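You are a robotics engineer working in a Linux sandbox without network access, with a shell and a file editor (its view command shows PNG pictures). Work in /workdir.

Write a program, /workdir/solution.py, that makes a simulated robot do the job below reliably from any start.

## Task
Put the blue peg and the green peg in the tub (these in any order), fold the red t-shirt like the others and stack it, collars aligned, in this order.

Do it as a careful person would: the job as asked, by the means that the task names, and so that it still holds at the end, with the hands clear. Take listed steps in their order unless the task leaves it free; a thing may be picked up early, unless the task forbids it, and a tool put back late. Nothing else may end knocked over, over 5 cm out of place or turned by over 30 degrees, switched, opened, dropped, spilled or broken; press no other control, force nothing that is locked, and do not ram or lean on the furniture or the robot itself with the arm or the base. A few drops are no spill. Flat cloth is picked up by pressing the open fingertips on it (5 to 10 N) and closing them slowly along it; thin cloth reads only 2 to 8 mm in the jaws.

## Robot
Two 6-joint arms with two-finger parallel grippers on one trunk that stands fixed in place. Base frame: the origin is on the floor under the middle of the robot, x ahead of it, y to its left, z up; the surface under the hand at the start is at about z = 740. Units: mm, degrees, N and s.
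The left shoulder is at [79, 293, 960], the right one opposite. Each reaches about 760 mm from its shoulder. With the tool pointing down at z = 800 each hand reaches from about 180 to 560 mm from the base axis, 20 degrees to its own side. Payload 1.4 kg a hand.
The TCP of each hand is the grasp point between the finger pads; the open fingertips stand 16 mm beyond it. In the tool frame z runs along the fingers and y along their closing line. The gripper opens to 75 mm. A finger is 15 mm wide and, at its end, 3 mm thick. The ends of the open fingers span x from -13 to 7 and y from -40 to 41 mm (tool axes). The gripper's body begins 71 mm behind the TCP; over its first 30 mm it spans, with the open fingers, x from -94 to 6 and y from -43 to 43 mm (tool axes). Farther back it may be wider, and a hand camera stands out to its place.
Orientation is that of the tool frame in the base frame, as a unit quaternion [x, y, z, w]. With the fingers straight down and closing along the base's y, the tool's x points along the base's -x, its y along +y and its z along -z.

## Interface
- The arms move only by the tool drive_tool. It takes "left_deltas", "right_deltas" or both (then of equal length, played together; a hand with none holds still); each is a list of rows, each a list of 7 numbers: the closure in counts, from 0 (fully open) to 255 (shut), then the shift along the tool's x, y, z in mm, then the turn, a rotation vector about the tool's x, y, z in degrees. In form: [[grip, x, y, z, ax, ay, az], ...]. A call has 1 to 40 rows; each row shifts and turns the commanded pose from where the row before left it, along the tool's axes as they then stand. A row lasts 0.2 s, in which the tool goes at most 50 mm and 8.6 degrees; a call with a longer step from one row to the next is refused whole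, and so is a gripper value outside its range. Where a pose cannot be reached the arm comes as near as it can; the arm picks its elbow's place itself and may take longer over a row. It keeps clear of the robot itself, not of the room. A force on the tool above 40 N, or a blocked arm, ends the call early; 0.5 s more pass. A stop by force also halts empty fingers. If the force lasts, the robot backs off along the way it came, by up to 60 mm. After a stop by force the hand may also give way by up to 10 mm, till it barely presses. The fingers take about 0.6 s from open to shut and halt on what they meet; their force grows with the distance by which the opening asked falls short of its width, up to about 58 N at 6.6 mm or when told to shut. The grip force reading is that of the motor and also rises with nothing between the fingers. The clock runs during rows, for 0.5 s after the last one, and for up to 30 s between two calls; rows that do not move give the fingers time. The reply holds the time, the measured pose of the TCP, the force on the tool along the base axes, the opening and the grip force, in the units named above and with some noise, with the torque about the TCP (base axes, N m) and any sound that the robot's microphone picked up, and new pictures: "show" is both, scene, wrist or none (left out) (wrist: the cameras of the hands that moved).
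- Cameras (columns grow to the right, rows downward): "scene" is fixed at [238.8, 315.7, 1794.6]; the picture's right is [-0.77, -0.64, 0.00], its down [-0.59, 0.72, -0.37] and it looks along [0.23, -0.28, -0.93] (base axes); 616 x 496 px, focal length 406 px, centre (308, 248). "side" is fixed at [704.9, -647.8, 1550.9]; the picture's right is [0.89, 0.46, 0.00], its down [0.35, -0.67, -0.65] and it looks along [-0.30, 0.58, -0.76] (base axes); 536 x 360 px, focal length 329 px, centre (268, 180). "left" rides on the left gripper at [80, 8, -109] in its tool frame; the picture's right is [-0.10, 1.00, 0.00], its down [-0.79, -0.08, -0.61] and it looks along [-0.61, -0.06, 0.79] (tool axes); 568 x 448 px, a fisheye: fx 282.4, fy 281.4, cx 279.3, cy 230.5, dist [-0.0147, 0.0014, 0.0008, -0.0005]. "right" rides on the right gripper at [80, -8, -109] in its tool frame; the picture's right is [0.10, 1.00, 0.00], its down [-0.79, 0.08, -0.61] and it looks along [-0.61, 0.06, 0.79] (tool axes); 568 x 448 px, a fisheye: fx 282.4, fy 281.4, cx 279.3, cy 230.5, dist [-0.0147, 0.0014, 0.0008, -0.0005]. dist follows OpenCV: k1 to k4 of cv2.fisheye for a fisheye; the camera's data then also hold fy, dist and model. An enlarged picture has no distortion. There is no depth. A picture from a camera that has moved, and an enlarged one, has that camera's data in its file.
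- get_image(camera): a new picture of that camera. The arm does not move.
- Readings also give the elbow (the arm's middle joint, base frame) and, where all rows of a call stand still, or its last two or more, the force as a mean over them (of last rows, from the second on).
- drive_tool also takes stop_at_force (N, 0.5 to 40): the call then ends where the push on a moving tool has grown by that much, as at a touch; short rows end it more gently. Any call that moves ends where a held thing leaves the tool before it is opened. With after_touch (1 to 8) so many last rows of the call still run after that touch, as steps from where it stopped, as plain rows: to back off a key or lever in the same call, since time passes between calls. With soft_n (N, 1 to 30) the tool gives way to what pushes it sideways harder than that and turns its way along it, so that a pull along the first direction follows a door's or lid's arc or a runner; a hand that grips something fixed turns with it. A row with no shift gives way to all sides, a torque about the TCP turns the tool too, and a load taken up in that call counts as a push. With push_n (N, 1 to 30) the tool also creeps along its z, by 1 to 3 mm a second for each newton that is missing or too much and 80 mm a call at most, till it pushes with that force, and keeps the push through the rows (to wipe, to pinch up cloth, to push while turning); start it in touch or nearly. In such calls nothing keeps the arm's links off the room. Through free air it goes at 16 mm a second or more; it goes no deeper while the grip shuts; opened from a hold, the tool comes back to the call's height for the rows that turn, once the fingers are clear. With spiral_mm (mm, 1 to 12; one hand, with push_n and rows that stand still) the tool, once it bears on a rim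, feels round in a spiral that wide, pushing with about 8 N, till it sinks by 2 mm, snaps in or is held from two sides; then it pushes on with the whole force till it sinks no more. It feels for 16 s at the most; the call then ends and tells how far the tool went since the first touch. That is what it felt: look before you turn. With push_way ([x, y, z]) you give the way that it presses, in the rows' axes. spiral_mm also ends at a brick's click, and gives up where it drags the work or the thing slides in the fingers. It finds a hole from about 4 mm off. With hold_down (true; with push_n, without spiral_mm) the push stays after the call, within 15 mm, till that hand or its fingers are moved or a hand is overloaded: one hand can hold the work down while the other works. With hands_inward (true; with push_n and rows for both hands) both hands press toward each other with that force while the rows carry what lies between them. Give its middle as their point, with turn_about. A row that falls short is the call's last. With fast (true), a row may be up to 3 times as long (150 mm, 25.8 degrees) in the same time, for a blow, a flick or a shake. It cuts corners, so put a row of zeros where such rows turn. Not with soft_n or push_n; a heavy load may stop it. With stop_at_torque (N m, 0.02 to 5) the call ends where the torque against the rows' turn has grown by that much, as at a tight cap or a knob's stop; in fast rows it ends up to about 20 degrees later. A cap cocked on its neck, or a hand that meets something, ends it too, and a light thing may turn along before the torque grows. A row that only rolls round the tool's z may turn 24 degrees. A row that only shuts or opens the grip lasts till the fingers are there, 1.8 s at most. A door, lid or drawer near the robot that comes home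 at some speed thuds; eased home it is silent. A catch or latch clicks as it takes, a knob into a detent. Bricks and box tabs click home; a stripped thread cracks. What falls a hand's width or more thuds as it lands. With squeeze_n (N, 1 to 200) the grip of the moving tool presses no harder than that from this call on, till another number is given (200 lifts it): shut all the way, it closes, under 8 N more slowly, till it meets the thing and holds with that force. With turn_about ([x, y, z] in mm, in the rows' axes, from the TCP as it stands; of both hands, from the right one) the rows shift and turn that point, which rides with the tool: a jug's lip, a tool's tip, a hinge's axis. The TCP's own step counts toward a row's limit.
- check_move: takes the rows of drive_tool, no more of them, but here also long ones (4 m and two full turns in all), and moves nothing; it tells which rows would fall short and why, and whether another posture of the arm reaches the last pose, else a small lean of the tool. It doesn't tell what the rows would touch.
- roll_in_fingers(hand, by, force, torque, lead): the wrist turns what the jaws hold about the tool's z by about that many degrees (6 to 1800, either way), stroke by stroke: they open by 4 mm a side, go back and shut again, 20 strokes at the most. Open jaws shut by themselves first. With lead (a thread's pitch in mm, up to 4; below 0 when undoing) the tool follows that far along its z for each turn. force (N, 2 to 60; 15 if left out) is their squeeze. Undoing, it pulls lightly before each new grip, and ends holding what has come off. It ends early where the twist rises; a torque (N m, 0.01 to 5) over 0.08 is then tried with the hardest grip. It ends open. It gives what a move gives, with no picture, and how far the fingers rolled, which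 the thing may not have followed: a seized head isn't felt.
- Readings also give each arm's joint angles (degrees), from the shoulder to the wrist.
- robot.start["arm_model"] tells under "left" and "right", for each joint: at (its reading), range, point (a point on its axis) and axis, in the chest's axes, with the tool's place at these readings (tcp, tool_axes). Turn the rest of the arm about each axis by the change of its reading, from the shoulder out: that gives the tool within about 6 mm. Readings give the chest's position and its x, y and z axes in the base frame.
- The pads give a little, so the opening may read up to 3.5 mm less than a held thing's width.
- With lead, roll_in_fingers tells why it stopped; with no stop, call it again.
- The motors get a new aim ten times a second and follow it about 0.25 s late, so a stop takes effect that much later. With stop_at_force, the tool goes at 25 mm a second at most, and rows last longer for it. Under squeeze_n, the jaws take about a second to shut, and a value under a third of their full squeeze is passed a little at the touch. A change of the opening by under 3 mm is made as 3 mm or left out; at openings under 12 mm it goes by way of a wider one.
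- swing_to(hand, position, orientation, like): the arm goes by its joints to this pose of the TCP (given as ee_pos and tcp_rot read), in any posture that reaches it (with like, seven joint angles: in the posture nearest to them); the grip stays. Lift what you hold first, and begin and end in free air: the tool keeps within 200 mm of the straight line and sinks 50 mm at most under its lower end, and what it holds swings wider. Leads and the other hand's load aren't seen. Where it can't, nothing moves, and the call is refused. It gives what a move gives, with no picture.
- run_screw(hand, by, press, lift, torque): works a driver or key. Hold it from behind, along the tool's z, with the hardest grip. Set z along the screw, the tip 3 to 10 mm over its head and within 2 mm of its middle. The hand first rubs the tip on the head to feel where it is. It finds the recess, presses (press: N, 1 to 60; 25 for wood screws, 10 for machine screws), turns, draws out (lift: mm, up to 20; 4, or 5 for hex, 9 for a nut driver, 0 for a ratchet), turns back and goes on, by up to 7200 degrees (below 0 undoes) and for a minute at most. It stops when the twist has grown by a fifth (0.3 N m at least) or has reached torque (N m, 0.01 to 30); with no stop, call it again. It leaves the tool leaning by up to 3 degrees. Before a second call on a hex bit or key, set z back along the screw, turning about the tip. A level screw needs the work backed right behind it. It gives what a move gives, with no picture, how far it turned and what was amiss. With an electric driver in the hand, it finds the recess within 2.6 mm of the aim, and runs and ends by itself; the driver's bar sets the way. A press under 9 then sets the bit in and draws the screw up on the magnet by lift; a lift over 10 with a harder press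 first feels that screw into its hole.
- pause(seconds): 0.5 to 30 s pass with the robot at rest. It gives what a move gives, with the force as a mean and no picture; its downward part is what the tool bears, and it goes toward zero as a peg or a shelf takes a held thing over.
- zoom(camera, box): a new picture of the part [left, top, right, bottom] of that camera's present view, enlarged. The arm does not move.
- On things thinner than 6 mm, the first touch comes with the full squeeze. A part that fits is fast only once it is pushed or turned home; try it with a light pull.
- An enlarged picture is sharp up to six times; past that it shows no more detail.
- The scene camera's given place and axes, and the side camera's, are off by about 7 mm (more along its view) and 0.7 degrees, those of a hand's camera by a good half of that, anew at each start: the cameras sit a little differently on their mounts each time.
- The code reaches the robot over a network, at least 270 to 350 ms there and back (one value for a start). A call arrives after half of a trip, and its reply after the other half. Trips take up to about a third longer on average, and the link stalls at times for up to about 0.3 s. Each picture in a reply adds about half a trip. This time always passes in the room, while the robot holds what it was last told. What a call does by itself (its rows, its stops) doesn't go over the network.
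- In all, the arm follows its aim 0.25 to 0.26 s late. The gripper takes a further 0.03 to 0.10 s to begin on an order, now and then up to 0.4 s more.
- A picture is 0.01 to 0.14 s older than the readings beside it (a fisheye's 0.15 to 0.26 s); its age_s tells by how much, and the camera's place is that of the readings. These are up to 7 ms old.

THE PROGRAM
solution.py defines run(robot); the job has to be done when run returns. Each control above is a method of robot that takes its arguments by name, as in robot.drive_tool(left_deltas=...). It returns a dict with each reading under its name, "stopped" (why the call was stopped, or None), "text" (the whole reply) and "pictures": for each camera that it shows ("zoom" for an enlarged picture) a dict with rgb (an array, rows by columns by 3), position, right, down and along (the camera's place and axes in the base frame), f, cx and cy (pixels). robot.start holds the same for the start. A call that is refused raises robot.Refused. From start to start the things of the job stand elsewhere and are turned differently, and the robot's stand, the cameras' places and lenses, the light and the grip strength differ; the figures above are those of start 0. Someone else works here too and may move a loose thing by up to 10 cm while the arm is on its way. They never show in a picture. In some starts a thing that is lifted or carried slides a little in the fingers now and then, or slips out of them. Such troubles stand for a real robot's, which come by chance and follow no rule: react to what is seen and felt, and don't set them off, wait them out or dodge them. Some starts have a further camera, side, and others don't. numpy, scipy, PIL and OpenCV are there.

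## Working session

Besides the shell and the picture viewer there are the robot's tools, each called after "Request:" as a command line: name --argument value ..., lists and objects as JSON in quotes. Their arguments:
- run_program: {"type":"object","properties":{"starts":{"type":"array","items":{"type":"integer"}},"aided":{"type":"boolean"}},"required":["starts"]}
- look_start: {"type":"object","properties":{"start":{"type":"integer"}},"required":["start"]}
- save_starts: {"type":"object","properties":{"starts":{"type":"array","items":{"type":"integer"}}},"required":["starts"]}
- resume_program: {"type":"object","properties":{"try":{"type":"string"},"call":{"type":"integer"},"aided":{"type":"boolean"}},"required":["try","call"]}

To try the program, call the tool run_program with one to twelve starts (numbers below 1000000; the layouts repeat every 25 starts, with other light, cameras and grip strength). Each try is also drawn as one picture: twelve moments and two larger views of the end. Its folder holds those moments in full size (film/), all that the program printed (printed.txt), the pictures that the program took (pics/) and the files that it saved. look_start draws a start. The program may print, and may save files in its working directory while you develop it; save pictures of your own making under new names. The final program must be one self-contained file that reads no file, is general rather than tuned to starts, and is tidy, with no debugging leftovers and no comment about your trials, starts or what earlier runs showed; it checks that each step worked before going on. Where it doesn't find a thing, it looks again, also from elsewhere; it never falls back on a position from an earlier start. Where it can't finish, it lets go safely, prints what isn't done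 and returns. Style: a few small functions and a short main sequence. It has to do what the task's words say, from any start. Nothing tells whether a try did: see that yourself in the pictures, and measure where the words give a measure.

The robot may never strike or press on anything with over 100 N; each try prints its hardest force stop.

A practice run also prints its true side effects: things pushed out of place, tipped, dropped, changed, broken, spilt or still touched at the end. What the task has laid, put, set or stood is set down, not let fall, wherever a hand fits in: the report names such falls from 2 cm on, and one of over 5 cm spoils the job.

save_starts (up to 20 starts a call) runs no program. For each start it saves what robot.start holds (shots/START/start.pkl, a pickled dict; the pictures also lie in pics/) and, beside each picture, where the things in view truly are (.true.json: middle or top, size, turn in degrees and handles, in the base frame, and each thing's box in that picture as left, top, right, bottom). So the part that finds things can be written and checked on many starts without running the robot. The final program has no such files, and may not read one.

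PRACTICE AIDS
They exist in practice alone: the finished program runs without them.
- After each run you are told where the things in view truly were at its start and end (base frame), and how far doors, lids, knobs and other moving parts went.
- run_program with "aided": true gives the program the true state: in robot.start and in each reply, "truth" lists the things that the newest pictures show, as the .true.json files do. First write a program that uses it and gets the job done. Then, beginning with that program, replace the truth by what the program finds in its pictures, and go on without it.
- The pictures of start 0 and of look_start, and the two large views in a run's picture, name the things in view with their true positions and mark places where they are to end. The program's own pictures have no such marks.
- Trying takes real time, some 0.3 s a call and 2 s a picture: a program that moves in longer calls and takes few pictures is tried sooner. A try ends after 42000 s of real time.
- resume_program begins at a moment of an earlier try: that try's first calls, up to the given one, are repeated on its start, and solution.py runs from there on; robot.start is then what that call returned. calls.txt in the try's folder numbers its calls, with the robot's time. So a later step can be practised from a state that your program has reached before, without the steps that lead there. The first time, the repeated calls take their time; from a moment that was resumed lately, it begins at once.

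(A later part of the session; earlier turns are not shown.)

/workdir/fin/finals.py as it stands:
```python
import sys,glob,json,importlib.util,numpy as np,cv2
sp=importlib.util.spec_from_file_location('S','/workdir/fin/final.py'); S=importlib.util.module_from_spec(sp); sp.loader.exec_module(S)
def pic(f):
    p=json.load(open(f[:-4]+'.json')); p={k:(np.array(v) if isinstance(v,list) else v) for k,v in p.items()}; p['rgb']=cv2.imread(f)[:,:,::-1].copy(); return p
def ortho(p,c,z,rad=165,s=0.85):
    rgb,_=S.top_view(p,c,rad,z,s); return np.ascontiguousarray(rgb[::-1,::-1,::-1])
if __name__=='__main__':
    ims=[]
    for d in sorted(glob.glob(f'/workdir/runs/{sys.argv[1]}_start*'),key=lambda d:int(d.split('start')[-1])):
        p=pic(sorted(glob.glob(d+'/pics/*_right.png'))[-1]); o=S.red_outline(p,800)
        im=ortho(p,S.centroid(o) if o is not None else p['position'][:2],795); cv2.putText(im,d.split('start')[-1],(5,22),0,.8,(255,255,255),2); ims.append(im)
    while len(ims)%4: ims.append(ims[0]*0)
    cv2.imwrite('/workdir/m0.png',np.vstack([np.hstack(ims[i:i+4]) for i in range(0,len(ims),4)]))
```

```bash
cd /workdir/fin && cat b_pegs.py c_fold.py
```

```text
# ---------------------------------------------------------------- pegs

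PEG_LENGTH, PEG_HEIGHT, PEG_GAP, PEG_SQUEEZE = 82.0, 15.0, 50.0, 15
TUB_SIZE, TUB_RIM, TUB_FLOOR = np.array([130.0, 100.0]), TABLE + 50, TABLE + 4
CARRY = TUB_RIM + 30
BETWEEN_ARMS = np.array([400.0, 0.0])


def cloth_near(picture, measure, level, place):
    return np.mean(measure(top_view(picture, place, 40, TABLE + 10, 2.0)[0]) > level) > 0.1


def find_peg(picture, colour, centre=MIDDLE, radius=650, tolerance=2.2):
    """Frame along the peg of this colour, or None."""
    rgb, places = top_view(picture, centre, radius + 50, TABLE + PEG_HEIGHT / 2, 1.5)
    strength, best = tint(rgb, colour), (tolerance, None)
    for level in (0.35, 0.25, 0.17, 0.1, 0.0, -0.2):
        _, labels, stats, _ = cv2.connectedComponentsWithStats((strength > level).astype(np.uint8))
        for label in np.flatnonzero((stats[:, 4] > 200) & (stats[:, 2:4].max(1) < 75)):
            blob = (labels == label).astype(np.uint8)
            ring = cv2.dilate(blob, np.ones((15, 15))) - cv2.dilate(blob, np.ones((7, 7)))
            own, around = np.percentile(strength[blob > 0], 80), np.percentile(strength[ring > 0], 80)
            points = places[blob > 0]
            frame, size = boxed(points, bearing(np.linalg.svd(points - points.mean(0), full_matrices=False)[2][0]))
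            misfit = abs(size[0] - PEG_LENGTH) / 8 + abs(size[1] - 26) / 12 + max(0, 0.3 - own + around) * 8
            near = np.linalg.norm(frame.origin - centre) < radius and 150 < frame.origin[0] < 850
            if misfit < best[0] and own > 0.08 and near and not cloth_near(picture, yellowness, 0.28, frame.origin):
                best = misfit, frame
    return best[1]


def find_tub(picture, centre=MIDDLE, radius=550):
    """Frame along the tub, known by its bright rim, or None."""
    rgb, places = top_view(picture, centre, radius + 90, TUB_RIM, 2.0)
    light = np.log(cv2.GaussianBlur(rgb.astype(np.float32), (0, 0), 0.7).min(2) + 10)
    seen = cv2.erode((rgb.max(2) > 12).astype(np.uint8), np.ones((7, 7)))
    slopes = np.dstack(np.gradient(light)) * seen[..., None]
    slopes = (slopes / (np.linalg.norm(slopes, axis=2, keepdims=True) + 0.03)).astype(np.float32)
    grid, best = np.dstack(np.mgrid[-90:91:2, -90:91:2]), (0.38, None)
    for yaw in range(-180, 0, 3):
        corner = np.abs(Frame([0, 0], yaw).local(grid)) - TUB_SIZE / 2 + 20
        outside = np.linalg.norm(np.maximum(corner, 0), axis=2) + np.minimum(corner.max(2), 0) - 20
        rim = np.exp(-((outside + 1.5) / 3) ** 2) + 0.7 / (1 + np.exp(np.clip(outside, -30, 30)))
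        pattern = np.dstack(np.gradient(rim)).astype(np.float32)
        match = cv2.matchTemplate(slopes, pattern, cv2.TM_CCORR) / np.linalg.norm(pattern, axis=2).sum()
        row, column = np.unravel_index(match.argmax(), match.shape)
        if match[row, column] > best[0]:
            best = match[row, column], Frame(places[row + 45, column + 45], yaw)
    return best[1]


def lies_in(tub, picture, colour):
    rgb, places = top_view(picture, tub.origin, 80, TUB_FLOOR + PEG_HEIGHT, 1.0)
    inside = (np.abs(tub.local(places)) < TUB_SIZE / 2).all(2) & (rgb.max(2) > 40)
    return np.count_nonzero((tint(rgb, colour) > 0.15) & inside) > 200


def low_tip(xy, floor, frame, gap):
    """The fingertips' place at which the lower one just clears the floor."""
    return at(xy, floor + 2 + gap / 2 * abs(frame[2, 1]) + 8 * abs(frame[2, 0]))


def grip_axes(arm, xy, yaw, spare=0, veer=0):
    """Tool axes for working at a place or a little beyond it, with the jaws closing across a direction."""
    heading = bearing(xy - arm.base)
    return arm.least_lean([at(xy, TABLE), at(xy + spare * along(heading), CARRY + 10)], yaw, heading + veer)


def peg_axes(arm, peg):
    """Tool axes and opening for a peg. Far out the jaws stay level, and turn a crosswise peg as they close."""
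    across, choices = peg.yaw - bearing(peg.origin - arm.base), []
    for turn, veer in product(across * np.array([0, 0.2, 0.4]), repeat=2):
        with suppress(Trouble):
            frame = grip_axes(arm, peg.origin, peg.yaw - turn, veer=veer)
            choices.append((abs(frame[2, 1]) + frame[2, 2] / 2 + abs(turn) / 250, frame, PEG_GAP + abs(turn) / 2))
    if not choices:
        raise Trouble(f"the {arm.name} hand cannot reach the peg")
    return min(choices, key=lambda choice: choice[0])[1:]


def check_peg_held(arm):
    if arm.width < 6:
        raise Trouble("the peg is not in the jaws")


def take_peg(rig, arm, colour, peg):
    """Grip a peg across its middle and lift it. Gives its axis in the tool's frame."""
    rig.approach(arm, peg.origin)
    for _ in range(4):
        expected = peg.headed_near(bearing(peg.origin - arm.base))
        frame, gap = peg_axes(arm, expected)
        above = at(peg.origin, TABLE + 300 * (1 + frame[2, 2])) - 85 * frame[:, 2]
        picture = rig.peek(arm, dict(tip=above, frame=frame, gap=gap))
        peg = find_peg(picture, colour, peg.origin, 130, 3.2)
        if peg is None:
            raise Trouble(f"the {colour} peg is not where it was seen")
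        if peg.agrees_with(expected):
            break
    frame, gap = peg_axes(arm, peg.headed_near(expected.yaw))
    floor = TABLE + rig.touch_down({arm: dict(tip=low_tip(peg.origin, TABLE, frame, gap), frame=frame, gap=gap)})[arm]
    floor += 8 if cloth_near(picture, redness, 0.24, peg.origin) else 0
    place = peg.origin + arm.shortfall()[:2] / 2
    rig.move(arm, dict(tip=low_tip(place, floor, frame, gap), press=0.0, rows=2),
             dict(tip=low_tip(place, floor, frame, 22), gap=SHUT, rows=4), dict(rows=3), squeeze_n=PEG_SQUEEZE)
    rig.move(arm, dict(tip=at(peg.origin, CARRY), step=20))
    check_peg_held(arm)
    return frame.T @ unit(np.cross(frame[:, 1], UP))


def set_down(rig, arm, tip, frame):
    """Lower the held peg from above this place, let it go and rise again."""
    rig.move(arm, dict(tip=at(tip, CARRY), frame=frame, step=30), dict(rows=1), dict(tip=tip + 14 * UP, step=12))
    check_peg_held(arm)
    rig.move(arm, dict(tip=tip + arm.shortfall(), step=6), dict(rows=1), dict(gap=34.0, rows=2), dict(rows=2))
    rig.move(arm, dict(tip=at(tip, CARRY), step=15), squeeze_n=200)


def pass_across(rig, arm, colour, peg):
    """Lay a peg where the other hand can take it."""
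    take_peg(rig, arm, colour, peg)
    turn = bearing(BETWEEN_ARMS - arm.base) - bearing(peg.origin - arm.base)
    frame = spin(UP * np.radians(turn)) @ arm.goal["frame"]
    set_down(rig, arm, low_tip(BETWEEN_ARMS, CLOTH + 4, frame, 34), frame)
    rig.retreat(arm)


def tub_pose(arm, tub, floor, axis):
    """The lowest pose of the hand at which peg and fingers fit into the tub's opening."""
    fingers = [[x, y * (20 + back / 4), -back] for back in range(0, 90, 5)
               for x, y in product((7, -13 - 0.93 * back), (-1, 1))]
    peg = [axis * end * PEG_LENGTH / 2 + [0, side, 0] for end, side in product((-1, 1), (-12, 12))]
    poses = []
    for turn, spare in product((0, -12, 12, -25, 25), (0, 12, 25)):
        with suppress(Trouble):
            frame = grip_axes(arm, tub.origin, tub.yaw + turn, spare)
            points = np.array(peg + fingers) @ frame.T
            for height in np.arange(floor + 5 - points[:, 2].min(), TUB_RIM, 2):
                box, size = boxed(points[height + points[:, 2] < TUB_RIM + 4, :2], tub.yaw)
                if (size < TUB_SIZE - 24).all():
                    if arm.reaches(at(tub.origin - box.origin, CARRY + 20), frame, elbow=28):
                        poses.append((at(tub.origin - box.origin, height), frame))
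                    break
    if not poses:
        raise Trouble("the hand does not fit into the tub")
    return min(poses, key=lambda pose: pose[0][2])


def put_in_tub(rig, arm, colour, peg, tub, floor):
    """Lay a peg in the tub. Tells whether it is then seen there."""
    axis = take_peg(rig, arm, colour, peg)
    for _ in range(4):
        heading = bearing(tub.origin - arm.base)
        expected = tub.headed_near(heading)
        tip, frame = tub_pose(arm, expected, floor, axis)
        picture = rig.peek(arm, dict(tip=at(arm.base + 400 * along(heading), CARRY + 30), frame=attitude(heading),
                                     step=30), dict(tip=at(tip, CARRY + 20), frame=frame, step=30))
        check_peg_held(arm)
        tub = find_tub(picture, tub.origin, 130) or find_tub(rig.look(tub.origin, 250), tub.origin, 150) or tub
        if tub.agrees_with(expected):
            break
    set_down(rig, arm, *tub_pose(arm, tub.headed_near(expected.yaw), floor, axis))
    picture = rig.peek(arm, dict(tip=arm.way_up()))
    rig.park(arm)
    return lies_in(tub, picture, colour)


def stow_peg(rig, colour, floor):
    """Get a peg into the tub, on top of what lies there up to this height."""
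    for _ in range(7):
        try:
            peg = rig.find(lambda picture: find_peg(picture, colour), f"the {colour} peg")
            tub = rig.find(find_tub, "the tub")
            if (np.abs(tub.local(peg.origin)) < TUB_SIZE / 2 + 5).all():
                return
            near, far = sorted(rig.arms, key=lambda arm: np.linalg.norm(tub.origin - arm.base))
            if peg.origin[1] * far.side > 0 and np.linalg.norm(peg.origin - near.base) > 520:
                pass_across(rig, far, colour, peg)
            elif put_in_tub(rig, near, colour, peg, tub, floor):
                return
        except Trouble as trouble:
            let_go_safely(rig, trouble)
    raise Trouble(f"the {colour} peg is not in the tub")


# ---------------------------------------------------------------- folding

COLLAR_X, SHOULDER_GRIP_LEAST_X = 207.0, 237.0  # in reach, and clear of the robot's own base
BITE, SHOULDER_BITE = 42.0, 38.0  # how much cloth a pinch gathers
HEM_GRIP = 54.0  # from the hem
SHOULDER_SPREAD = 6.0  # how far each shoulder's fold rolls outward while the packet is carried
SHOULDER_GRIP_MOST_V, SHOULDER_PITCH, SHOULDER_TOE = 85.0, 24, 10
HOIST, COLLAR_OVERSHOOT = 275.0, 37.0


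class Shirt:
    """The red t-shirt: its measures when flat, and its frame and outline as last seen."""

    def __init__(self, rig):
        self.outline = find_red(rig, MIDDLE, 400, CLOTH)
        self.frame = shirt_frame(self.outline)
        u, v = self.half_outline(1).T
        v = np.abs(v)
        self.length = np.median(u[(u > 0.9 * u.max()) & (v < 120)])
        self.half = np.median(v[(u > 0.6 * self.length) & (u < 0.9 * self.length)])
        sleeve = np.c_[u, v][v > self.half + 15]
        self.cuff = sleeve[sleeve[:, 1].argmax()], sleeve[(sleeve @ [1, 0.3]).argmax()]

    def half_outline(self, side):
        """The outline in the shirt's frame, with v counted toward this side."""
        return self.frame.local(self.outline) * [1, side]

    def look(self, rig, marks):
        """See the shirt anew, knowing it by those parts of its outline that have kept their shape."""
        self.outline = find_red(rig, self.frame.world(self.length / 2, 0), 340, CLOTH + 2)
        self.frame = follow(self.frame, marks, self.outline)

    def check_unmoved(self, picture):
        seen = on_plane(picture, edge_pixels(picture), CLOTH + 2)
        seen = seen[np.linalg.norm(seen - picture["position"][:2], axis=1) < 280]
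        if len(seen) > 100 and np.median(cKDTree(self.outline).query(seen)[0]) > 25:
            raise Trouble("the red t-shirt is not where it was seen")


def nearer_arm(rig, *places):
    return min(rig.arms, key=lambda arm: max(np.linalg.norm(place - arm.base) for place in places))


def jaws_at(inner, outward, frame, gap, floor, **more):
    """A key with one fingertip on the floor at inner, and the other one outward of it."""
    return dict(tip=at(inner + outward * gap / 2, floor + 7 * abs(frame[2, 0])), frame=frame, gap=gap, **more)


def slide_into_reach(rig):
    """Draw the flat shirt along under the fingertips till both its ends can be worked on."""
    for _ in range(2):
        shirt = Shirt(rig)
        off_centre = np.clip(abs(shirt.frame.world(shirt.length, 0)[1]) - 55, 0, 45)
        pull = COLLAR_X + abs(shirt.frame.yaw) - off_centre / 3 - shirt.frame.origin[0]
        if off_centre / 6 - 12 < pull < 4:
            return shirt
        pull += 6 if pull > 0 else -12
        stage = {}
        for arm in rig.arms:
            place = shirt.frame.world(80 if pull < 0 else shirt.length - 50, 115 * arm.side)
            frame = arm.least_lean([at(place, TABLE + 60), at(place + [pull, 0], TABLE + 30)], 0)
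            stage[arm] = jaws_at(place, np.zeros(2), frame, 50.0, CLOTH)
            rig.approach(arm, place)
        rig.together(raised(stage, 55))
        errors = rig.touch_down(stage)
        rig.together({arm: dict(tip=stage[arm]["tip"] + [pull, 0, errors[arm]], press=3.0, step=7) for arm in stage},
                     dict.fromkeys(stage, {}),
                     {arm: dict(tip=stage[arm]["tip"] + [pull, 0, 30], press=0.0, step=15) for arm in stage})
        rig.retreat(*stage)
    return Shirt(rig)


def pinch_edges(rig, shirt, edges, depth=BITE, spare=20):
    """Gather edges (arm: place, outward direction, tool axes) against the inner fingers. Gives the depth."""
    def stage(gap, **more):
        return {arm: jaws_at(edge - bite * outward, outward, frame, gap, floors[arm], **more)
                for arm, (edge, outward, frame) in edges.items()}

    for arm, (edge, _, _) in edges.items():
        rig.approach(arm, edge)
    for deeper, thickness in ((0, 1.75), (6, 1.4), (12, 1.0)):
        bite, gap, floors = depth + deeper, depth + deeper + spare, dict.fromkeys(edges, TABLE + 2)
        pictures = rig.together(raised(stage(gap), 55), dict.fromkeys(edges, {}), show="wrist")["pictures"]
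        for arm in edges:
            shirt.check_unmoved(mounted(pictures[arm.name], arm, arm.reading, arm.q))
        floors = {arm: TABLE + 2 + error for arm, error in rig.touch_down(stage(gap)).items()}
        rig.together(*[stage(gap * share, press=2.0) for share in np.linspace(7 / 8, 0, 8)],
                     stage(SHUT, rows=2), stage(SHUT, press=0.0))
        if all(arm.width > thickness for arm in edges):
            return bite
        rig.together(dict.fromkeys(edges, dict(gap=30.0, rows=2)),
                     {arm: dict(tip=arm.goal["tip"] + 30 * UP) for arm in edges})
    raise Trouble("the cloth would not be pinched")


def release_cloth(rig, strokes):
    """Open the jaws, stroke along the cloth by so much, and withdraw."""
    def beyond(back, up, **more):
        ends = {arm: arm.goal["tip"] + stroke for arm, stroke in strokes.items()}
        return {arm: dict(tip=end + at(back * unit(arm.base - end[:2]), up), **more) for arm, end in ends.items()}

    rig.together(dict.fromkeys(strokes, dict(gap=26.0, rows=2)), dict.fromkeys(strokes, dict(rows=2)),
                 beyond(0, 0, step=12), beyond(10, 25, step=15), beyond(30, 55))
    rig.retreat(*strokes)


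def turn_over(rig, arm, end, frame, rise, stroke):
    """Carry a pinched edge along an arc, let it go and stroke it flat."""
    keys = []
    for angle in np.pi * np.linspace(0.1, 1, 10):
        key = blend(arm.goal, dict(arm.goal, tip=end, frame=frame), (1 - np.cos(angle)) / 2)
        keys.append(dict(key, tip=key["tip"] + UP * rise * np.sin(angle)))
    rig.move(arm, *keys, step=25)
    release_cloth(rig, {arm: stroke})


def fold_hem(rig, shirt, side, crease):
    """Turn the lower part of one side in."""
    outline = shirt.half_outline(side)
    outline = outline[outline[:, 0] > 0.55 * shirt.length]
    corner = outline[(outline @ [0.6, 1.0]).argmax()]

    def edge_point(distance):
        ring = outline[np.abs(np.linalg.norm(outline - corner, axis=1) - distance) < 4]
        return ring[(ring @ [-1, 0.3]).argmax()]

    yaw = shirt.frame.yaw + side * np.clip(0.6 * bearing(edge_point(15) - edge_point(65)), -5, 20)
    edge, outward = shirt.frame.world(*edge_point(HEM_GRIP) * [1, side]), along(yaw + 90 * side)
    end = at(shirt.frame.world(shirt.length - HEM_GRIP, (2 * crease - shirt.half + BITE) * side), CLOTH + 12)
    stroke = at(45 * along(shirt.frame.yaw - 90 * side), 8)
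    arm = nearer_arm(rig, edge, (end + stroke)[:2])
    first = arm.least_lean([at(edge - BITE * outward, CLOTH), at(edge, CLOTH + 50)], yaw)
    last = arm.least_lean([end + stroke, end + 40 * UP], shirt.frame.yaw - 10 * side,
                          least=int(np.degrees(np.arccos(-first[2, 2]))))
    pinch_edges(rig, shirt, {arm: (edge, outward, first)})
    turn_over(rig, arm, end, last, 55, stroke)


def fold_sleeve(rig, shirt, side, crease):
    """Lay a sleeve over onto the back, which turns the upper part of that side in."""
    arm, outline = rig.left if side > 0 else rig.right, shirt.half_outline(side)
    upper, lower = shirt.cuff
    grip, turn = upper + 0.3 * (lower - upper), bearing(lower - upper)
    edge = shirt.frame.world(*(grip + outline[outline[:, 1].argmax()] - upper) * [1, side])
    before, after = shirt.frame.yaw + side * turn, shirt.frame.yaw - side * turn
    bite = pinch_edges(rig, shirt, {arm: (edge, along(before + 90 * side), attitude(before))})
    u, v = grip - bite * along(turn + 90)
    onto_other_sleeve = shirt.half_outline(-side)[:, 1].max() < shirt.half
    higher, short = (12, 3) if onto_other_sleeve else (0, 13)
    end = at(shirt.frame.world(u - higher, (2 * crease - v + short) * side), CLOTH + 14)
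    stroke = at(55 * along(after - 90 * side), 4)
    last = arm.least_lean([end + 70 * UP, end + stroke], after, bearing(end[:2] - arm.base))
    turn_over(rig, arm, end, last, 0.85 * (v - crease), stroke)


def fold_side(rig, shirt, side, crease):
    """Fold one side in along the line v = crease, till nothing is seen to stand out."""
    marks = shirt.frame.local(shirt.outline)[shirt.half_outline(side)[:, 1] < 55][::2]
    for _ in range(6):
        u, v = shirt.half_outline(side).T
        try:
            if v[u > 0.8 * shirt.length].max() > crease + 30:
                fold_hem(rig, shirt, side, crease)
            elif v.max() > crease + 70:
                fold_sleeve(rig, shirt, side, crease - SHOULDER_SPREAD)
            else:
                return
        except Trouble as trouble:
            let_go_safely(rig, trouble)
        shirt.look(rig, marks)
    raise Trouble("a side of the red t-shirt is not folded in")


def shoulder_axes(arm, frame, pitch, roll=0.0, toe=0.0):
    return attitude(frame.yaw - (90 + toe) * arm.side, pitch, roll * arm.side)


def shoulder_hold(frame, grips, u, height, pitch=SHOULDER_PITCH, roll=0.0):
    """A stage that holds the shoulders taut, so far along the frame and so high over the table."""
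    stage = {}
    for arm, grip in grips.items():
        tip = at(frame.world(*(grip + [u, 8 * arm.side])), TABLE + height)
        choices = [shoulder_axes(arm, frame, pitch + more, roll) for more in range(0, 22, 3)]
        axes = next((axes for axes in choices if arm.reaches(tip, axes, elbow=24)), choices[-1])
        stage[arm] = dict(tip=tip, frame=axes, step=25)
    return stage


def shoulder_point(shirt, side, margin):
    """Where to pinch a shoulder seam, so far inside the strip's edge, in the shirt's frame."""
    u, v = shirt.half_outline(side).T
    widest = v[(u > 35) & (u < 60)].max()
    across = np.clip(widest - margin, min(70, widest - 9), SHOULDER_GRIP_MOST_V)
    return np.array([u[np.abs(v - across) < 4].min(), across * side])


def grip_shoulders(rig, shirt):
    """Pinch both shoulders. Gives a frame between the grips, their places in it, and the length beyond them."""
    for margin in (14, 12, 9):
        points = {arm: shoulder_point(shirt, arm.side, margin) for arm in rig.arms}
        middle = np.mean(list(points.values()), axis=0)
        frame, grips = shirt.frame.moved(*middle), {arm: point - middle for arm, point in points.items()}
        room = min(frame.world(*grip)[0] for grip in grips.values()) - SHOULDER_GRIP_LEAST_X
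        edges = {arm: (frame.world(*grip), -along(frame.yaw - SHOULDER_TOE * arm.side),
                       shoulder_axes(arm, frame, SHOULDER_PITCH, toe=SHOULDER_TOE)) for arm, grip in grips.items()}
        try:
            for arm in grips:
                rig.approach(arm, shirt.frame.world(100, 230 * arm.side))
            rig.together(shoulder_hold(frame, grips, 45, 100))
            bite = pinch_edges(rig, shirt, edges, SHOULDER_BITE, np.clip(2 * room + SHOULDER_BITE, -6, 14))
            rig.together(shoulder_hold(frame, grips, bite, 60))
            if all(arm.width > 0.8 for arm in grips):
                return frame.moved(bite, 0), grips, shirt.length - middle[0] - bite
            rig.together(shoulder_hold(frame, grips, bite / 2, 20))
            raise Trouble("a shoulder slipped out of the jaws")
        except Trouble as trouble:
            let_go_safely(rig, trouble)
            shirt.look(rig, shirt.frame.local(shirt.outline)[::2])
    raise Trouble("the shoulders of the red t-shirt would not be pinched")


def find_hem(rig, frame, expected):
    """The middle of the strip's hem in this frame, as far as the hands leave it in view."""
    picture = rig.look(frame.world(*expected), 200)
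    u, v = (frame.local(on_plane(picture, red_contour(picture), CLOTH)) - expected).T
    end = np.max(u[np.abs(v) < 50], initial=-99)
    if abs(end) > 30:
        return expected
    v = v[np.abs(u - end) < 25]
    return expected + [end, (v.min() + v.max()) / 2 if np.ptp(v) > 145 else 0.0]


def fold_collar(rig, shirt):
    """Hoist the strip by its shoulders and lay its upper half over the lower one. Gives the packet's frame."""
    frame, grips, hanging = grip_shoulders(rig, shirt)
    rig.together(shoulder_hold(frame, grips, -10, HOIST, 30))
    u, v = frame.local(shirt.outline).T
    v, half = v[u > u.max() - 40], shirt.length / 2
    hem = find_hem(rig, frame, np.array([hanging - 0.66 * HOIST, (v.min() + v.max()) / 2]))
    crease = Frame(frame.world(hem[0] - half, 0), frame.yaw + bearing([half, hem[1]]))
    radius = hanging - half + COLLAR_OVERSHOOT
    rig.together(*[shoulder_hold(crease, grips, radius * np.sin(angle), 30 + (radius - 22) * np.cos(angle),
                                 30 - 4 * angle, -6.37 * angle) for angle in np.linspace(0.2, np.pi / 2, 7)])
    release_cloth(rig, dict.fromkeys(grips, np.zeros(3)))
    return crease.moved(half / 2, 0)


class Packet:
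    """The folded shirt on the table: the frame at the middle of its crease, and its measures."""

    def __init__(self, rig, expected):
        place = centroid(find_red(rig, expected.origin, 400, CLOTH))
        outline = find_red(rig, place, 240, TABLE + 14)
        box, _ = squared(outline, expected.yaw)
        u, v = box.local(outline).T
        crease = np.percentile(u[(u < 0) & (np.abs(v) < 60)], 30)
        beside = np.abs(u - crease - 80) < 45
        left, right = np.median(v[beside & (v > 0)]), np.median(v[beside & (v < 0)])
        self.frame, self.length, self.width = box.moved(crease, (left + right) / 2), u.max() - crease, left - right
        self.middle = self.frame.moved(self.length / 2, 0)
        self.to_collar = min(u[np.abs(v - tip) < 23].max() for tip in (-47, 47)) - crease

    def check_size(self, size):
        if np.abs([self.length, self.width] - size).max() > 55:
            raise Trouble(f"the folded t-shirt measures {self.length:.0f} by {self.width:.0f} mm")


def brush_collar(rig, packet, height):
    """Stroke a collar end that has flopped back forward again."""
    start, end = (at(packet.frame.world(packet.length + u, 0), TABLE + height) for u in (-105, 45))
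    arm = nearer_arm(rig, start[:2], end[:2])
    frame = arm.least_lean([start, end, end + 50 * UP], packet.frame.yaw)
    rig.approach(arm, start[:2])
    rig.move(arm, dict(tip=start + 60 * UP, frame=frame, gap=OPEN), dict(tip=start, step=12),
             dict(tip=end, step=10), dict(tip=end + 50 * UP, step=15))
    rig.retreat(arm)


def fold_shirt(rig):
    """Fold the shirt to the size of those on the pile. Gives the frame at the packet's middle."""
    size = Pile(rig).size
    shirt = slide_into_reach(rig)
    first = -1 if shirt.frame.world(shirt.length, 0)[1] > 0 else 1
    for side in (first, -first):
        fold_side(rig, shirt, side, size[1] / 2)
    packet = Packet(rig, fold_collar(rig, shirt))
    for height, too_short in ((30, 15), (26, 20)):
        if packet.to_collar < size[0] - too_short:
            brush_collar(rig, packet, height)
            packet = Packet(rig, packet.middle)
    packet.check_size(size)
    return packet.middle
```

```bash
cd /workdir/fin && cat d_stack.py
```

```text
# ---------------------------------------------------------------- stacking

PILE_TOP = TABLE + 42
HAND_CAMERA = np.array([80.0, 0.0, -109.0])
CAMERA_LEAST_X, CAMERA_LEAST_Z, PAT_LEAST_X, CREASE_LEAST_X = 190.0, 895.0, 240.0, 166.0  # clear of the robot's base
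HOLD_U, HOLD_DEPTH = 75, 37.0  # from the packet's crease, and from its sides
SCOOP_TILT, SCOOP_GAP, LANDING_TILT, LANDING_REAR, NEAR_SPLAY = 66, 50.0, 74, 25, -25
HANG, SWEEP, SKIM = 230.0, 180.0, 35.0


def yellow_outline(picture, centre=np.array([330.0, 0.0]), radius=650):
    """The outline of the shirt on top of the pile, or None."""
    rgb, places = top_view(picture, centre, radius, PILE_TOP - 8, 2.0)
    glare = np.maximum(0, rgb[..., 0] / 500 - 0.4)
    strength = (yellowness(rgb) + glare) * (rgb.max(2) > 45) * (np.abs(places[..., 0] - 350) < 230)
    level = (cv2.blur(strength, (45, 45)).max() + np.median(strength[strength > 0])) / 2
    pixels = largest_contour(cv2.morphologyEx((strength > level).astype(np.uint8), cv2.MORPH_OPEN, np.ones((3, 3))))
    outline = places[pixels[:, 1], pixels[:, 0]]
    return outline if area(outline) > 10000 else None


def view_from_above(rig, place):
    arm, tip = nearer_arm(rig, place), at(place, 990)
    rig.approach(arm, place)
    frame = arm.least_lean([tip], 90 * arm.side, bearing(place - arm.base))
    picture = rig.peek(arm, dict(tip=tip, frame=frame, gap=OPEN))
    rig.park(arm)
    return picture


class Pile:
    """The top folded shirt: the frame at its middle, headed toward its collar, and its size."""

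    def __init__(self, rig):
        for _ in range(3):
            self.viewpoint = centroid(rig.find(yellow_outline, "the pile"))
            outline = yellow_outline(view_from_above(rig, self.viewpoint), self.viewpoint, 260)
            if outline is not None:
                break
        else:
            raise Trouble("the pile is not where it was seen")
        frame, size = max((squared(outline, yaw) for yaw in (0, 90)), key=lambda box: box[1][0])
        u, v = frame.local(outline).T
        if (np.abs(v) + u).max() > (np.abs(v) - u).max() + 4:  # the corners at the collar end are the blunter ones
            frame = Frame(frame.origin, wrap(frame.yaw + 180))
        self.frame = self.frame_in_hand_view = frame
        self.size = size + 8
        seen = yellow_outline(rig.look(frame.origin, 220), frame.origin, 200)
        if seen is not None:
            self.frame = Frame(follow(frame, frame.local(outline), seen).origin, frame.yaw)

    def red_on_top(self, rig):
        """The red t-shirt's outline in the pile's frame, seen from where the pile was measured."""
        outline = red_outline(view_from_above(rig, self.viewpoint), PILE_TOP + 14)
        if outline is None:
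            raise Trouble("the red t-shirt is not seen on the pile")
        return self.frame_in_hand_view.local(outline)


def within_reach(arm, *keys, room=0.0):
    """Whether the arm reaches these keys with its camera clear of the robot's base, with so much room to spare."""
    def clear(key):
        tcp, axes = arm.reading_at(key["tip"], key["frame"])
        x, _, z = tcp + axes @ HAND_CAMERA
        return x > CAMERA_LEAST_X + room or z > CAMERA_LEAST_Z + room

    return all(arm.reaches(key["tip"], key["frame"], elbow=24) and clear(key) for key in keys)


class Carry:
    """How both hands take the packet by its sides, from its crease frame on the table to the one on the pile.

    The hand far from the pile lets go at the frame release, and the near hand draws the packet on to goal.
    A hand's splay is its turn from square to the packet's side; rear lifts the hand's front edge.
    """

    def __init__(self, rig, packet, crease, room):
        self.near, self.far = rig.arms if crease.origin[1] > 0 else rig.arms[::-1]
        self.packet, self.half = packet.frame, packet.width / 2
        self.depth = dict.fromkeys(rig.arms, HOLD_DEPTH)
        self.last_splay = {self.far: self.plan_landing(crease), self.near: NEAR_SPLAY}
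        self.first_splay = {arm: self.plan_scoop(arm, room) for arm in rig.arms}
        self.high = PILE_TOP + HANG - self.u

    def hold(self, arm, frame, splay, floor, tilt, gap=SHUT, back=0.0, out=0.0, rear=0.0, **more):
        """A key with the fingers pointing in from the side, the lower one on the floor at the grip or back from it."""
        outward = frame.yaw + 90 * arm.side + splay * self.far.side
        angle, spread = np.radians(tilt), max(gap, 10) / 2
        place = frame.world(self.u, (self.half - self.depth[arm] + out) * arm.side)
        place += along(outward) * (back / np.cos(np.radians(splay)) - spread * np.cos(angle))
        axes = spin(at(along(outward), 0) * np.radians(rear * arm.side))
        axes = axes @ leaning(wrap(outward + 90, 180), outward + 180, tilt)
        return dict(tip=at(place, floor + (3 + spread) * np.sin(angle)), gap=gap, frame=axes, **more)

    def far_hold(self, frame, floor, share=1.0, stretch=0.0, **more):
        """The far hand's key, a share of the way from scooping to landing; stretched, it reaches farther."""
        splay = self.first_splay[self.far] * (1 - share) + self.last_splay[self.far] * share
        tilt = SCOOP_TILT * (1 - share) + LANDING_TILT * share
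        return self.hold(self.far, frame, splay + 15 * stretch, floor, tilt + 10 * stretch, **more)

    def near_hold(self, frame, floor, share=1.0, rear=0.0, landed=False, **more):
        """The near hand's key, as flat as its reach allows; once landed, with room to draw out."""
        def key(tilt, out):
            return self.hold(self.near, frame, splay, floor, tilt, out=out, rear=0.6 * rear * tilt / 50, **more)

        splay = self.first_splay[self.near] * (1 - share) + self.last_splay[self.near] * share
        outs = (-2, 53) if landed else (-4,)
        tilts = range(int(58 - 8 * share), 0, -3)
        return key(next((t for t in tilts if within_reach(self.near, *(key(t, out) for out in outs))), 0), outs[0])

    def stage(self, frame, floor, stretch=0.0, landed=False, **more):
        return {self.near: self.near_hold(frame, floor, landed=landed, **more),
                self.far: self.far_hold(frame, floor, stretch=stretch, **more)}

    def plan_landing(self, crease):
        """Choose the grips and the frames release and goal, as the far hand's reach allows. Gives its splay.

        What its reach falls short is made up by a small offset, then by a shallower grip, then by the draw.
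        """
        choices = product(range(HOLD_U, 110, 5), range(0, 30, 5), range(0, 120, 6), range(-40, 50, 5))
        for self.u, ahead, short, splay in sorted(choices, key=lambda choice: np.sum(
                ((np.array(choice) - [HOLD_U, 0, 0, 0]) / [8, 6, 22, 30]) ** 2)):
            offset, shallower, draw = np.clip([short, short - 10, short - 18], 0, [10, 8, short])
            self.depth[self.far] = HOLD_DEPTH - shallower
            self.goal = crease.moved(ahead, offset * self.far.side)
            self.release = self.goal.moved(draw * (115 - self.u) / 70, draw * self.far.side)
            self.sweep = int(SWEEP - self.u - crease.local(self.release.origin)[0])
            low = self.hold(self.far, self.release, splay, PILE_TOP + 8, LANDING_TILT)
            skimming = self.hold(self.far, self.release, splay, PILE_TOP + SKIM, LANDING_TILT, rear=LANDING_REAR)
            if within_reach(self.far, low, skimming):
                return splay
        raise Trouble(f"the {self.far.name} hand cannot reach the pile")

    def plan_scoop(self, arm, room):
        """The splay nearest to its last one at which a hand gets under the packet."""
        for splay in sorted(range(-25, 30, 5), key=lambda splay: abs(splay - self.last_splay[arm])):
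            if within_reach(arm, *(self.hold(arm, self.packet, splay, TABLE + height, SCOOP_TILT, SCOOP_GAP, back)
                                   for height, back in ((0, 0), (0, 60), (90, 60))), room=room):
                return splay
        raise Trouble(f"the {arm.name} hand cannot get under the folded t-shirt")

    def plan_sweep(self):
        """The frame high over the pile's front from which the packet is laid down backward, and the stretch there."""
        for ahead in range(self.sweep, 0, -10):
            for aside, stretch in product(range(0, ahead + 30, 10), (0, 0.5, 1)):
                frame = self.release.moved(ahead, aside * self.far.side)
                if within_reach(self.far, self.far_hold(frame, self.high, stretch=stretch, rear=LANDING_REAR)):
                    return frame, stretch
        return self.release, 0


def check_packet_held(rig):
    if min(arm.width for arm in rig.arms) < 2:
        raise Trouble("the folded t-shirt is not in both hands")


def scoop_up(rig, carry):
    """Slide the lower fingers under the packet's sides and shut the jaws."""
    def stage(height, back, gap=SCOOP_GAP, **more):
        return {arm: carry.hold(arm, carry.packet, splay, floors[arm] + height, SCOOP_TILT, gap, back, **more)
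                for arm, splay in carry.first_splay.items()}

    floors, outside = dict.fromkeys(rig.arms, TABLE), HOLD_DEPTH + 24
    for arm, key in stage(0, outside + 120).items():
        rig.approach(arm, key["tip"][:2] + [50, 0])
    rig.together(stage(90, outside))
    floors = {arm: TABLE + error for arm, error in rig.touch_down(stage(0, outside)).items()}
    rig.together(stage(10, outside, press=0.0), stage(1, outside - 4, step=4), stage(1, 0, step=7), stage(1, 0))
    rig.together(stage(1, 0, SHUT, rows=6), stage(1, 0, SHUT, rows=3), squeeze_n=25)
    check_packet_held(rig)


def carry_over(rig, carry):
    """Bring the packet over the pile and lay it down backward, which draws its hanging collar end out."""
    (over, stretch), release, rear = carry.plan_sweep(), carry.release, LANDING_REAR
    rig.together(carry.stage(carry.packet.moved(0, -2 * carry.far.side), carry.high - 45, share=0, step=12),
                 *[carry.stage(carry.packet.toward(over, share), carry.high, stretch * share ** 3,
                               share=share, rear=rear * share, step=25) for share in (0.25, 0.5, 0.75, 1)])
    check_packet_held(rig)
    rig.together(carry.stage(over.toward(release, 0.1), carry.high - 25, stretch, rear=rear, step=12),
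                 carry.stage(over.toward(release, 0.75), PILE_TOP + SKIM + 5, stretch / 2, rear=rear, step=10),
                 carry.stage(release, PILE_TOP + SKIM, rear=rear, step=10),
                 carry.stage(release, PILE_TOP + 22, landed=True, rear=rear / 3, step=6))


def lay_off(rig, carry, arm, frame):
    """Draw one side of the landed packet on to this frame, set it down, and slide the fingers out sideways."""
    def key(share, floor, **more):
        return carry.stage(carry.release.toward(frame, share), floor, landed=True, **more)[arm]

    lift = np.linalg.norm(frame.origin - carry.release.origin) / 2
    rig.move(arm, key(0.2, PILE_TOP + 20 + lift), key(0.85, PILE_TOP + 20 + lift), key(1, PILE_TOP + 20), step=6)
    floor = PILE_TOP + 8 + arm.shortfall()[2]
    opened = key(1, floor, gap=26.0, rows=3)
    steeper = spin([np.radians(25 if arm is carry.near else 0) * arm.side, 0, 0]) @ opened["frame"]
    rig.move(arm, key(1, floor, step=6), opened, dict(rows=2),
             dict(tip=opened["tip"] + [0, 52 * arm.side, 10], step=10),
             dict(tip=opened["tip"] + [0, 76 * arm.side, 20], frame=steeper, step=12), squeeze_n=200)


def place_on_pile(rig, packet, pile, room):
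    """Take the packet in both hands, and lay it with its middle on that of the pile."""
    crease = pile.frame.moved(6 - max(packet.length, pile.size[0] - 4) / 2, 4 * np.sign(pile.frame.origin[1]))
    carry = Carry(rig, packet, crease.moved(np.clip(CREASE_LEAST_X - crease.origin[0], 0, 7), 0), room)
    scoop_up(rig, carry)
    carry_over(rig, carry)
    lay_off(rig, carry, carry.far, carry.release)
    lay_off(rig, carry, carry.near, carry.goal)
    rig.retreat(*rig.arms)


def pat_flat(rig, pile):
    """Press the air out of the top shirt with the open fingertips."""
    arm = nearer_arm(rig, pile.origin)
    rig.approach(arm, pile.origin)
    for u, v in ((25, 42), (25, -42), (-30, -42), (-30, 42), (-85, 42), (-85, -42)):
        place = np.maximum(pile.world(u, v), [PAT_LEAST_X, -np.inf])
        stage = {arm: dict(tip=at(place, PILE_TOP + 12), frame=attitude(pile.yaw), gap=56.0, press=0.0)}
        rig.together(raised(stage, 50))
        rig.touch_down(stage)
        rig.together(raised(stage, 50), step=12)
    rig.retreat(arm)


def check_stacked(rig, pile):
    outline = pile.red_on_top(rig)
    overhang = np.r_[-outline.min(0), outline.max(0)] - np.tile(pile.size / 2, 2)
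    print("overhang at the crease, right, collar and left edges (mm):", overhang.round())
    if max(np.abs(overhang).max(), np.abs(overhang[:2] + overhang[2:]).max()) > 25:
        raise Trouble("the red t-shirt does not lie square on the pile")


def stack_shirt(rig, folded):
    """Move the folded shirt from its place on the table onto the pile."""
    for room in (20, 30, 40):
        pile, packet = Pile(rig), Packet(rig, folded)
        packet.check_size(pile.size)
        try:
            place_on_pile(rig, packet, pile, room)
        except Trouble as trouble:
            let_go_safely(rig, trouble)
        folded = Frame(centroid(find_red(rig, (folded.origin + pile.frame.origin) / 2, 450, CLOTH)), packet.frame.yaw)
        if np.linalg.norm(folded.origin - pile.frame.origin) < 100:
            pat_flat(rig, pile.frame)
            return check_stacked(rig, pile)
    raise Trouble("the red t-shirt is not on the pile")


# ---------------------------------------------------------------- the job

def run(robot):
    rig = Rig(robot)
    to_do = ["blue peg into the tub", "green peg into the tub", "fold the red t-shirt", "stack it neatly"]
    try:
        calibrate(rig)
        stow_peg(rig, "blue", TUB_FLOOR)
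        print("done:", to_do.pop(0))
        stow_peg(rig, "green", TUB_FLOOR + 12)
        print("done:", to_do.pop(0))
        folded = fold_shirt(rig)
        print("done:", to_do.pop(0))
        stack_shirt(rig, folded)
        print("done:", to_do.pop(0))
    except Exception as trouble:
        let_go_safely(rig, trouble)
        print("not done:", "; ".join(to_do))
```

```bash
cd /workdir/fin && cat lay.py && cat harness.py && cat measure.py && python3 lay.py
```

```text
import json,pickle,glob,numpy as np
from finals import S
def things(n):
    T={}
    for f in glob.glob(f'/workdir/shots/{n}/pics/*.true.json'): T.update({t['name']:t for t in json.load(open(f))['things']})
    return T
from cmp import PILES as P0
PILES=list(P0)
for n in range(13,25):
    t=things(n).get('folded yellow t-shirt'); PILES.append((*t['centre'][:2],S.wrap(t['yaw']+90,180)) if t else None)
class R: pass
def rig(n=0):
    r=R(); r.start=pickle.load(open(f'/workdir/shots/{n}/start.pkl','rb')); return S.Rig(r)
def shirt(n):
    T=things(n)['red t-shirt']; nk=np.array(T['neck'][:2]); h=np.array(T['own_corners'])[:2,:2].mean(0); return S.Frame((nk[0]-12,nk[1]),S.bearing(h-nk))
def plan(g,n,length=235,dx=0,room=20):
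    s=shirt(n); pk=R(); pk.frame=S.Frame((S.COLLAR_X+abs(s.yaw),s.origin[1]),s.yaw).moved(72+dx,0); pk.width=178
    pile=S.Frame(PILES[n][:2],PILES[n][2]); crease=pile.moved(6-length/2,-4)
    c=S.Carry(g,pk,crease.moved(np.clip(S.CREASE_LEAST_X-crease.origin[0],0,7),0),room); return c,pile,crease
if __name__=='__main__':
    np.set_printoptions(precision=0,suppress=True); g=rig()
    for n in range(25):
        if PILES[n] is None: print(n,None); continue
        c,pile,crease=plan(g,n); o,st=c.plan_sweep()
        print(n,PILES[n],'u',c.u,'goal',crease.local(c.goal.origin),'release',crease.local(c.release.origin),'over',crease.local(o.origin),st,'splay',list(c.first_splay.values()),list(c.last_splay.values()),'packet',c.packet.origin,round(c.packet.yaw))


# ---- development harness
import pickle, base64, sys, traceback
np.set_printoptions(precision=0, suppress=True, linewidth=200)
def say(*a):
    with open('log.txt', 'a') as f: print(*a, file=f)
WATCH = set()
_play = Rig.play
def _logged(self, rows, options):
    f = sys._getframe(1)
    while f.f_code.co_name in ('together', 'peek', 'move'): f = f.f_back
    tag = f.f_code.co_name
    goals = {arm: arm.goal for arm in rows}
    try:
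        return _play(self, rows, options)
    finally:
        r = self.last
        odd = [l for l in r['text'].split('\n') if not l.startswith(('time_s', 'left_', 'right_', 'chest', 'left joints', 'right joints'))]
        if odd: say('TEXT', odd)
        for arm, g in goals.items():
            tip, fr = arm.pose()
            say(f"{r['time_s']:6.1f}", tag, arm.name[0], 'goal', g['tip'], 'off', tip - g['tip'], 'rot', np.degrees(turn_between(g['frame'], fr)), 'F', np.array(r[arm.name + '_wrist_force']), 'w', arm.width, 'q', np.degrees(arm.q), r['stopped'] or '')
        if tag in WATCH: snap(self, np.mean([a.goal['tip'] for a in self.arms], 0) if len(rows) > 1 else list(rows)[0].goal['tip'], tag)
Rig.play = _logged
_take = Rig.take
def _kept(self, reply):
    if 'text' in reply: self.last = reply
    return _take(self, reply)
Rig.take = _kept
COUNT = [0]
def snap(rig, c, tag, rad=210):
    ims = []
    for name, p in rig.cameras.items():
        px = project(p, np.array([at(np.array(c[:2]) + rad * along(a), z) for a in range(0, 360, 30) for z in (760, max(800, c[2]))]))
        size = np.array(p['rgb'].shape[1::-1]); box = np.r_[np.clip(px.min(0), 0, size - 20), np.clip(px.max(0), 20, size)]
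        im = rig.robot.zoom(camera=name, box=[int(b) for b in box])['pictures']['zoom']['rgb']
        cv2.imwrite(f'w{COUNT[0]:02d}_{name}_{tag}.png', im[:, :, ::-1])
    COUNT[0] += 1
def dump(rig, name, **more):
    start = dict(rig.robot.start); start['pictures'] = {k: dict(p, rgb=p['rgb'].shape) for k, p in start['pictures'].items()}
    pickle.dump(dict(scene_error=rig.scene_error, start=start, arms=[(a.joint_error, a.camera_error, a.command, a.goal['gap']) for a in rig.arms], **more), open(name + '.pkl', 'wb'))
def restore(robot, blob):
    st = pickle.loads(base64.b64decode(blob)); now = robot.start
    start = {**st['start'], **{k: v for k, v in now.items() if k != 'pictures'}}
    start['pictures'] = {k: dict(p, rgb=np.zeros(p['rgb'], np.uint8)) for k, p in st['start']['pictures'].items()}
    robot.start = start
    rig = Rig(robot); rig.scene_error = st['scene_error']
    rig.cameras = {k: p for k, p in start['pictures'].items() if k in ('scene', 'side')}
    for a, (j, c, _, _) in zip(rig.arms, st['arms']):
        a.joint_error, a.camera_error = j, c
        a.restart(a.reading_at(at(a.base + 300 * along(80 * a.side), 960), attitude(80 * a.side)), 26.0 if a.width < 50 else OPEN)
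    rig.parked = set(rig.arms)
    return rig, st
import sys,glob,numpy as np,cv2
from finals import S,pic
np.set_printoptions(precision=0,suppress=True,linewidth=200)
def both(d):
    fs=sorted(glob.glob(d+'/pics/*_right.png')); p=pic(fs[-1])
    qs=[q for q in map(pic,fs[-6:-1]) if np.linalg.norm(q['position']-p['position'])<30]
    for q in qs[::-1]:
        y=S.yellow_outline(q,p['position'][:2]+[0,-60],260)
        if y is not None and S.area(y)>30000: return p,q,y
if __name__=='__main__':
    ims=[]
    for d in sorted(glob.glob(f'/workdir/runs/{sys.argv[1]}_start*'),key=lambda d:int(d.split('start')[-1])):
        n=d.split('start')[-1]
        try: p,q,y=both(d)
        except Exception: print(n,'no view'); continue
        f,size=max((S.squared(y,a) for a in (0,90)),key=lambda b:b[1][0]); r=f.local(S.red_outline(p,793)); Y=f.local(y)
        over=np.r_[Y.min(0)-r.min(0),r.max(0)-Y.max(0)]
        side=lambda s:np.array([np.max(s*r[abs(r[:,0]-u)<5,1],initial=0) for u in (-90,-50,-10,30,60,80)])
        print(n,'pile',size,'red',np.ptp(r,axis=0),'over rear/right/front/left',over,'yaw %.0f'%S.squared(r,0)[0].yaw,'L',side(1),'R',side(-1))
        k=np.arange(165,-165,-.85); X=f.origin+np.dstack(np.meshgrid(k,k,indexing='ij'))@f.axes
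        im=cv2.remap(p['rgb'],S.project(p,np.dstack([X,np.full(X.shape[:2],793)])).astype(np.float32),None,1)[:,:,::-1].copy()
        im=np.clip(im*(190/np.percentile(im[100:290,100:290,2],90)),0,255).astype(np.uint8)
        cv2.polylines(im,[((165-Y[:,::-1])/.85).astype(np.int32)],True,(0,255,255),1); cv2.putText(im,n,(5,22),0,.8,(255,255,255),2); ims.append(im)
    while len(ims)%4: ims.append(ims[0]*0)
    cv2.imwrite('/workdir/m0.png',np.vstack([np.hstack(ims[i:i+4]) for i in range(0,len(ims),4)]))
0 (339, -402, 4) u 75 goal [0. 0.] release [0. 0.] over [105.   0.] 0.5 splay [0, -20] [0, -25] packet [280.  16.] -1
1 (276, -421, -1) u 75 goal [2. 6.] release [2. 6.] over [107.   6.] 1 splay [-15, -25] [-15, -25] packet [283. -44.] 4
2 (298, -392, 3) u 75 goal [0. 0.] release [0. 0.] over [105.   0.] 0.5 splay [-10, -25] [-10, -25] packet [286. -26.] 7
3 (355, -392, 20) u 75 goal [0. 0.] release [0. 0.] over [105.   0.] 0 splay [-5, -25] [-5, -25] packet [282. -31.] 4
4 (289, -352, 10) u 75 goal [0. 0.] release [0. 0.] over [105.  -0.] 0 splay [-20, -25] [-25, -25] packet [284.  84.] 5
5 (272, -333, -2) u 75 goal [ 6. -0.] release [ 6. -0.] over [111.   0.] 0 splay [-15, -25] [-15, -25] packet [283.  93.] 4
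6 (347, -464, -20) u 75 goal [-0. 10.] release [-0. 10.] over [105.  80.] 1 splay [20, -25] [30, -25] packet [280.  18.] 1
7 (319, -392, 0) u 75 goal [0. 0.] release [0. 0.] over [105.   0.] 0.5 splay [0, -25] [0, -25] packet [281.  48.] 3
8 (291, -449, 12) u 75 goal [ 0. 10.] release [ 7. 22.] over [105.  22.] 0.5 splay [-25, -25] [-25, -25] packet [282. -13.] 4
9 (311, -453, -2) u 75 goal [0. 0.] release [0. 0.] over [105.   0.] 1 splay [5, -20] [5, -25] packet [280.  13.] -1
10 (342, -431, 6) u 75 goal [0. 0.] release [0. 0.] over [105.   0.] 0.5 splay [0, -25] [0, -25] packet [285.  -4.] 7
11 (327, -391, 11) u 75 goal [0. 0.] release [0. 0.] over [105.  -0.] 0 splay [-5, -25] [-5, -25] packet [282.  29.] 3
12 (290, -488, 23) u 85 goal [ 5. 10.] release [26. 58.] over [95. 58.] 0.5 splay [-25, -25] [-35, -25] packet [280. -74.] 1
13 (329.0, -399.0, 14.0) u 75 goal [0. 0.] release [0. 0.] over [105.   0.] 0 splay [-10, -25] [-10, -25] packet [282.  -2.] 3
14 (308.0, -305.0, -16.0) u 75 goal [0. 0.] release [0. 0.] over [105.  -0.] 0.5 splay [0, -25] [0, -25] packet [288. 118.] 10
15 (341.0, -475.0, -13.0) u 75 goal [-0. 10.] release [-0. 10.] over [105.  60.] 1 splay [20, -25] [25, -25] packet [280. -47.] 1
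16 (337.0, -460.0, 14.0) u 75 goal [-0.  6.] release [-0.  6.] over [105.   6.] 0.5 splay [-5, -25] [-5, -25] packet [286. -83.] 7
17 (386.0, -397.0, -2.0) u 75 goal [0. 0.] release [0. 0.] over [105.  10.] 1 splay [0, -25] [0, -25] packet [282.  48.] 3
18 (355.0, -360.0, -18.0) u 75 goal [0. 0.] release [0. 0.] over [105.  20.] 1 splay [5, -25] [5, -25] packet [283.  72.] 4
19 (299.0, -457.0, 17.0) u 80 goal [ 5. 10.] release [11. 22.] over [100.  22.] 0.5 splay [-25, -25] [-25, -25] packet [286. -86.] 8
20 (280.0, -342.0, -3.0) u 75 goal [0. 0.] release [0. 0.] over [105.  -0.] 0 splay [-10, -25] [-10, -25] packet [288.  70.] 10
21 (354.0, -241.0, -4.0) u 75 goal [0. 0.] release [0. 0.] over [105.  -0.] 0 splay [0, -25] [0, -25] packet [281. 130.] 3
22 (369.0, -374.0, -4.0) u 75 goal [0. 0.] release [0. 0.] over [105.  -0.] 1 splay [0, -25] [0, -25] packet [286.   5.] 8
23 (332.0, -420.0, -11.0) u 75 goal [0. 0.] release [0. 0.] over [105.  20.] 1 splay [5, -25] [5, -25] packet [287. -27.] 9
24 (287.0, -355.0, -9.0) u 75 goal [0. 0.] release [0. 0.] over [105.   0.] 0.5 splay [0, -20] [0, -25] packet [280. 103.] -1
```

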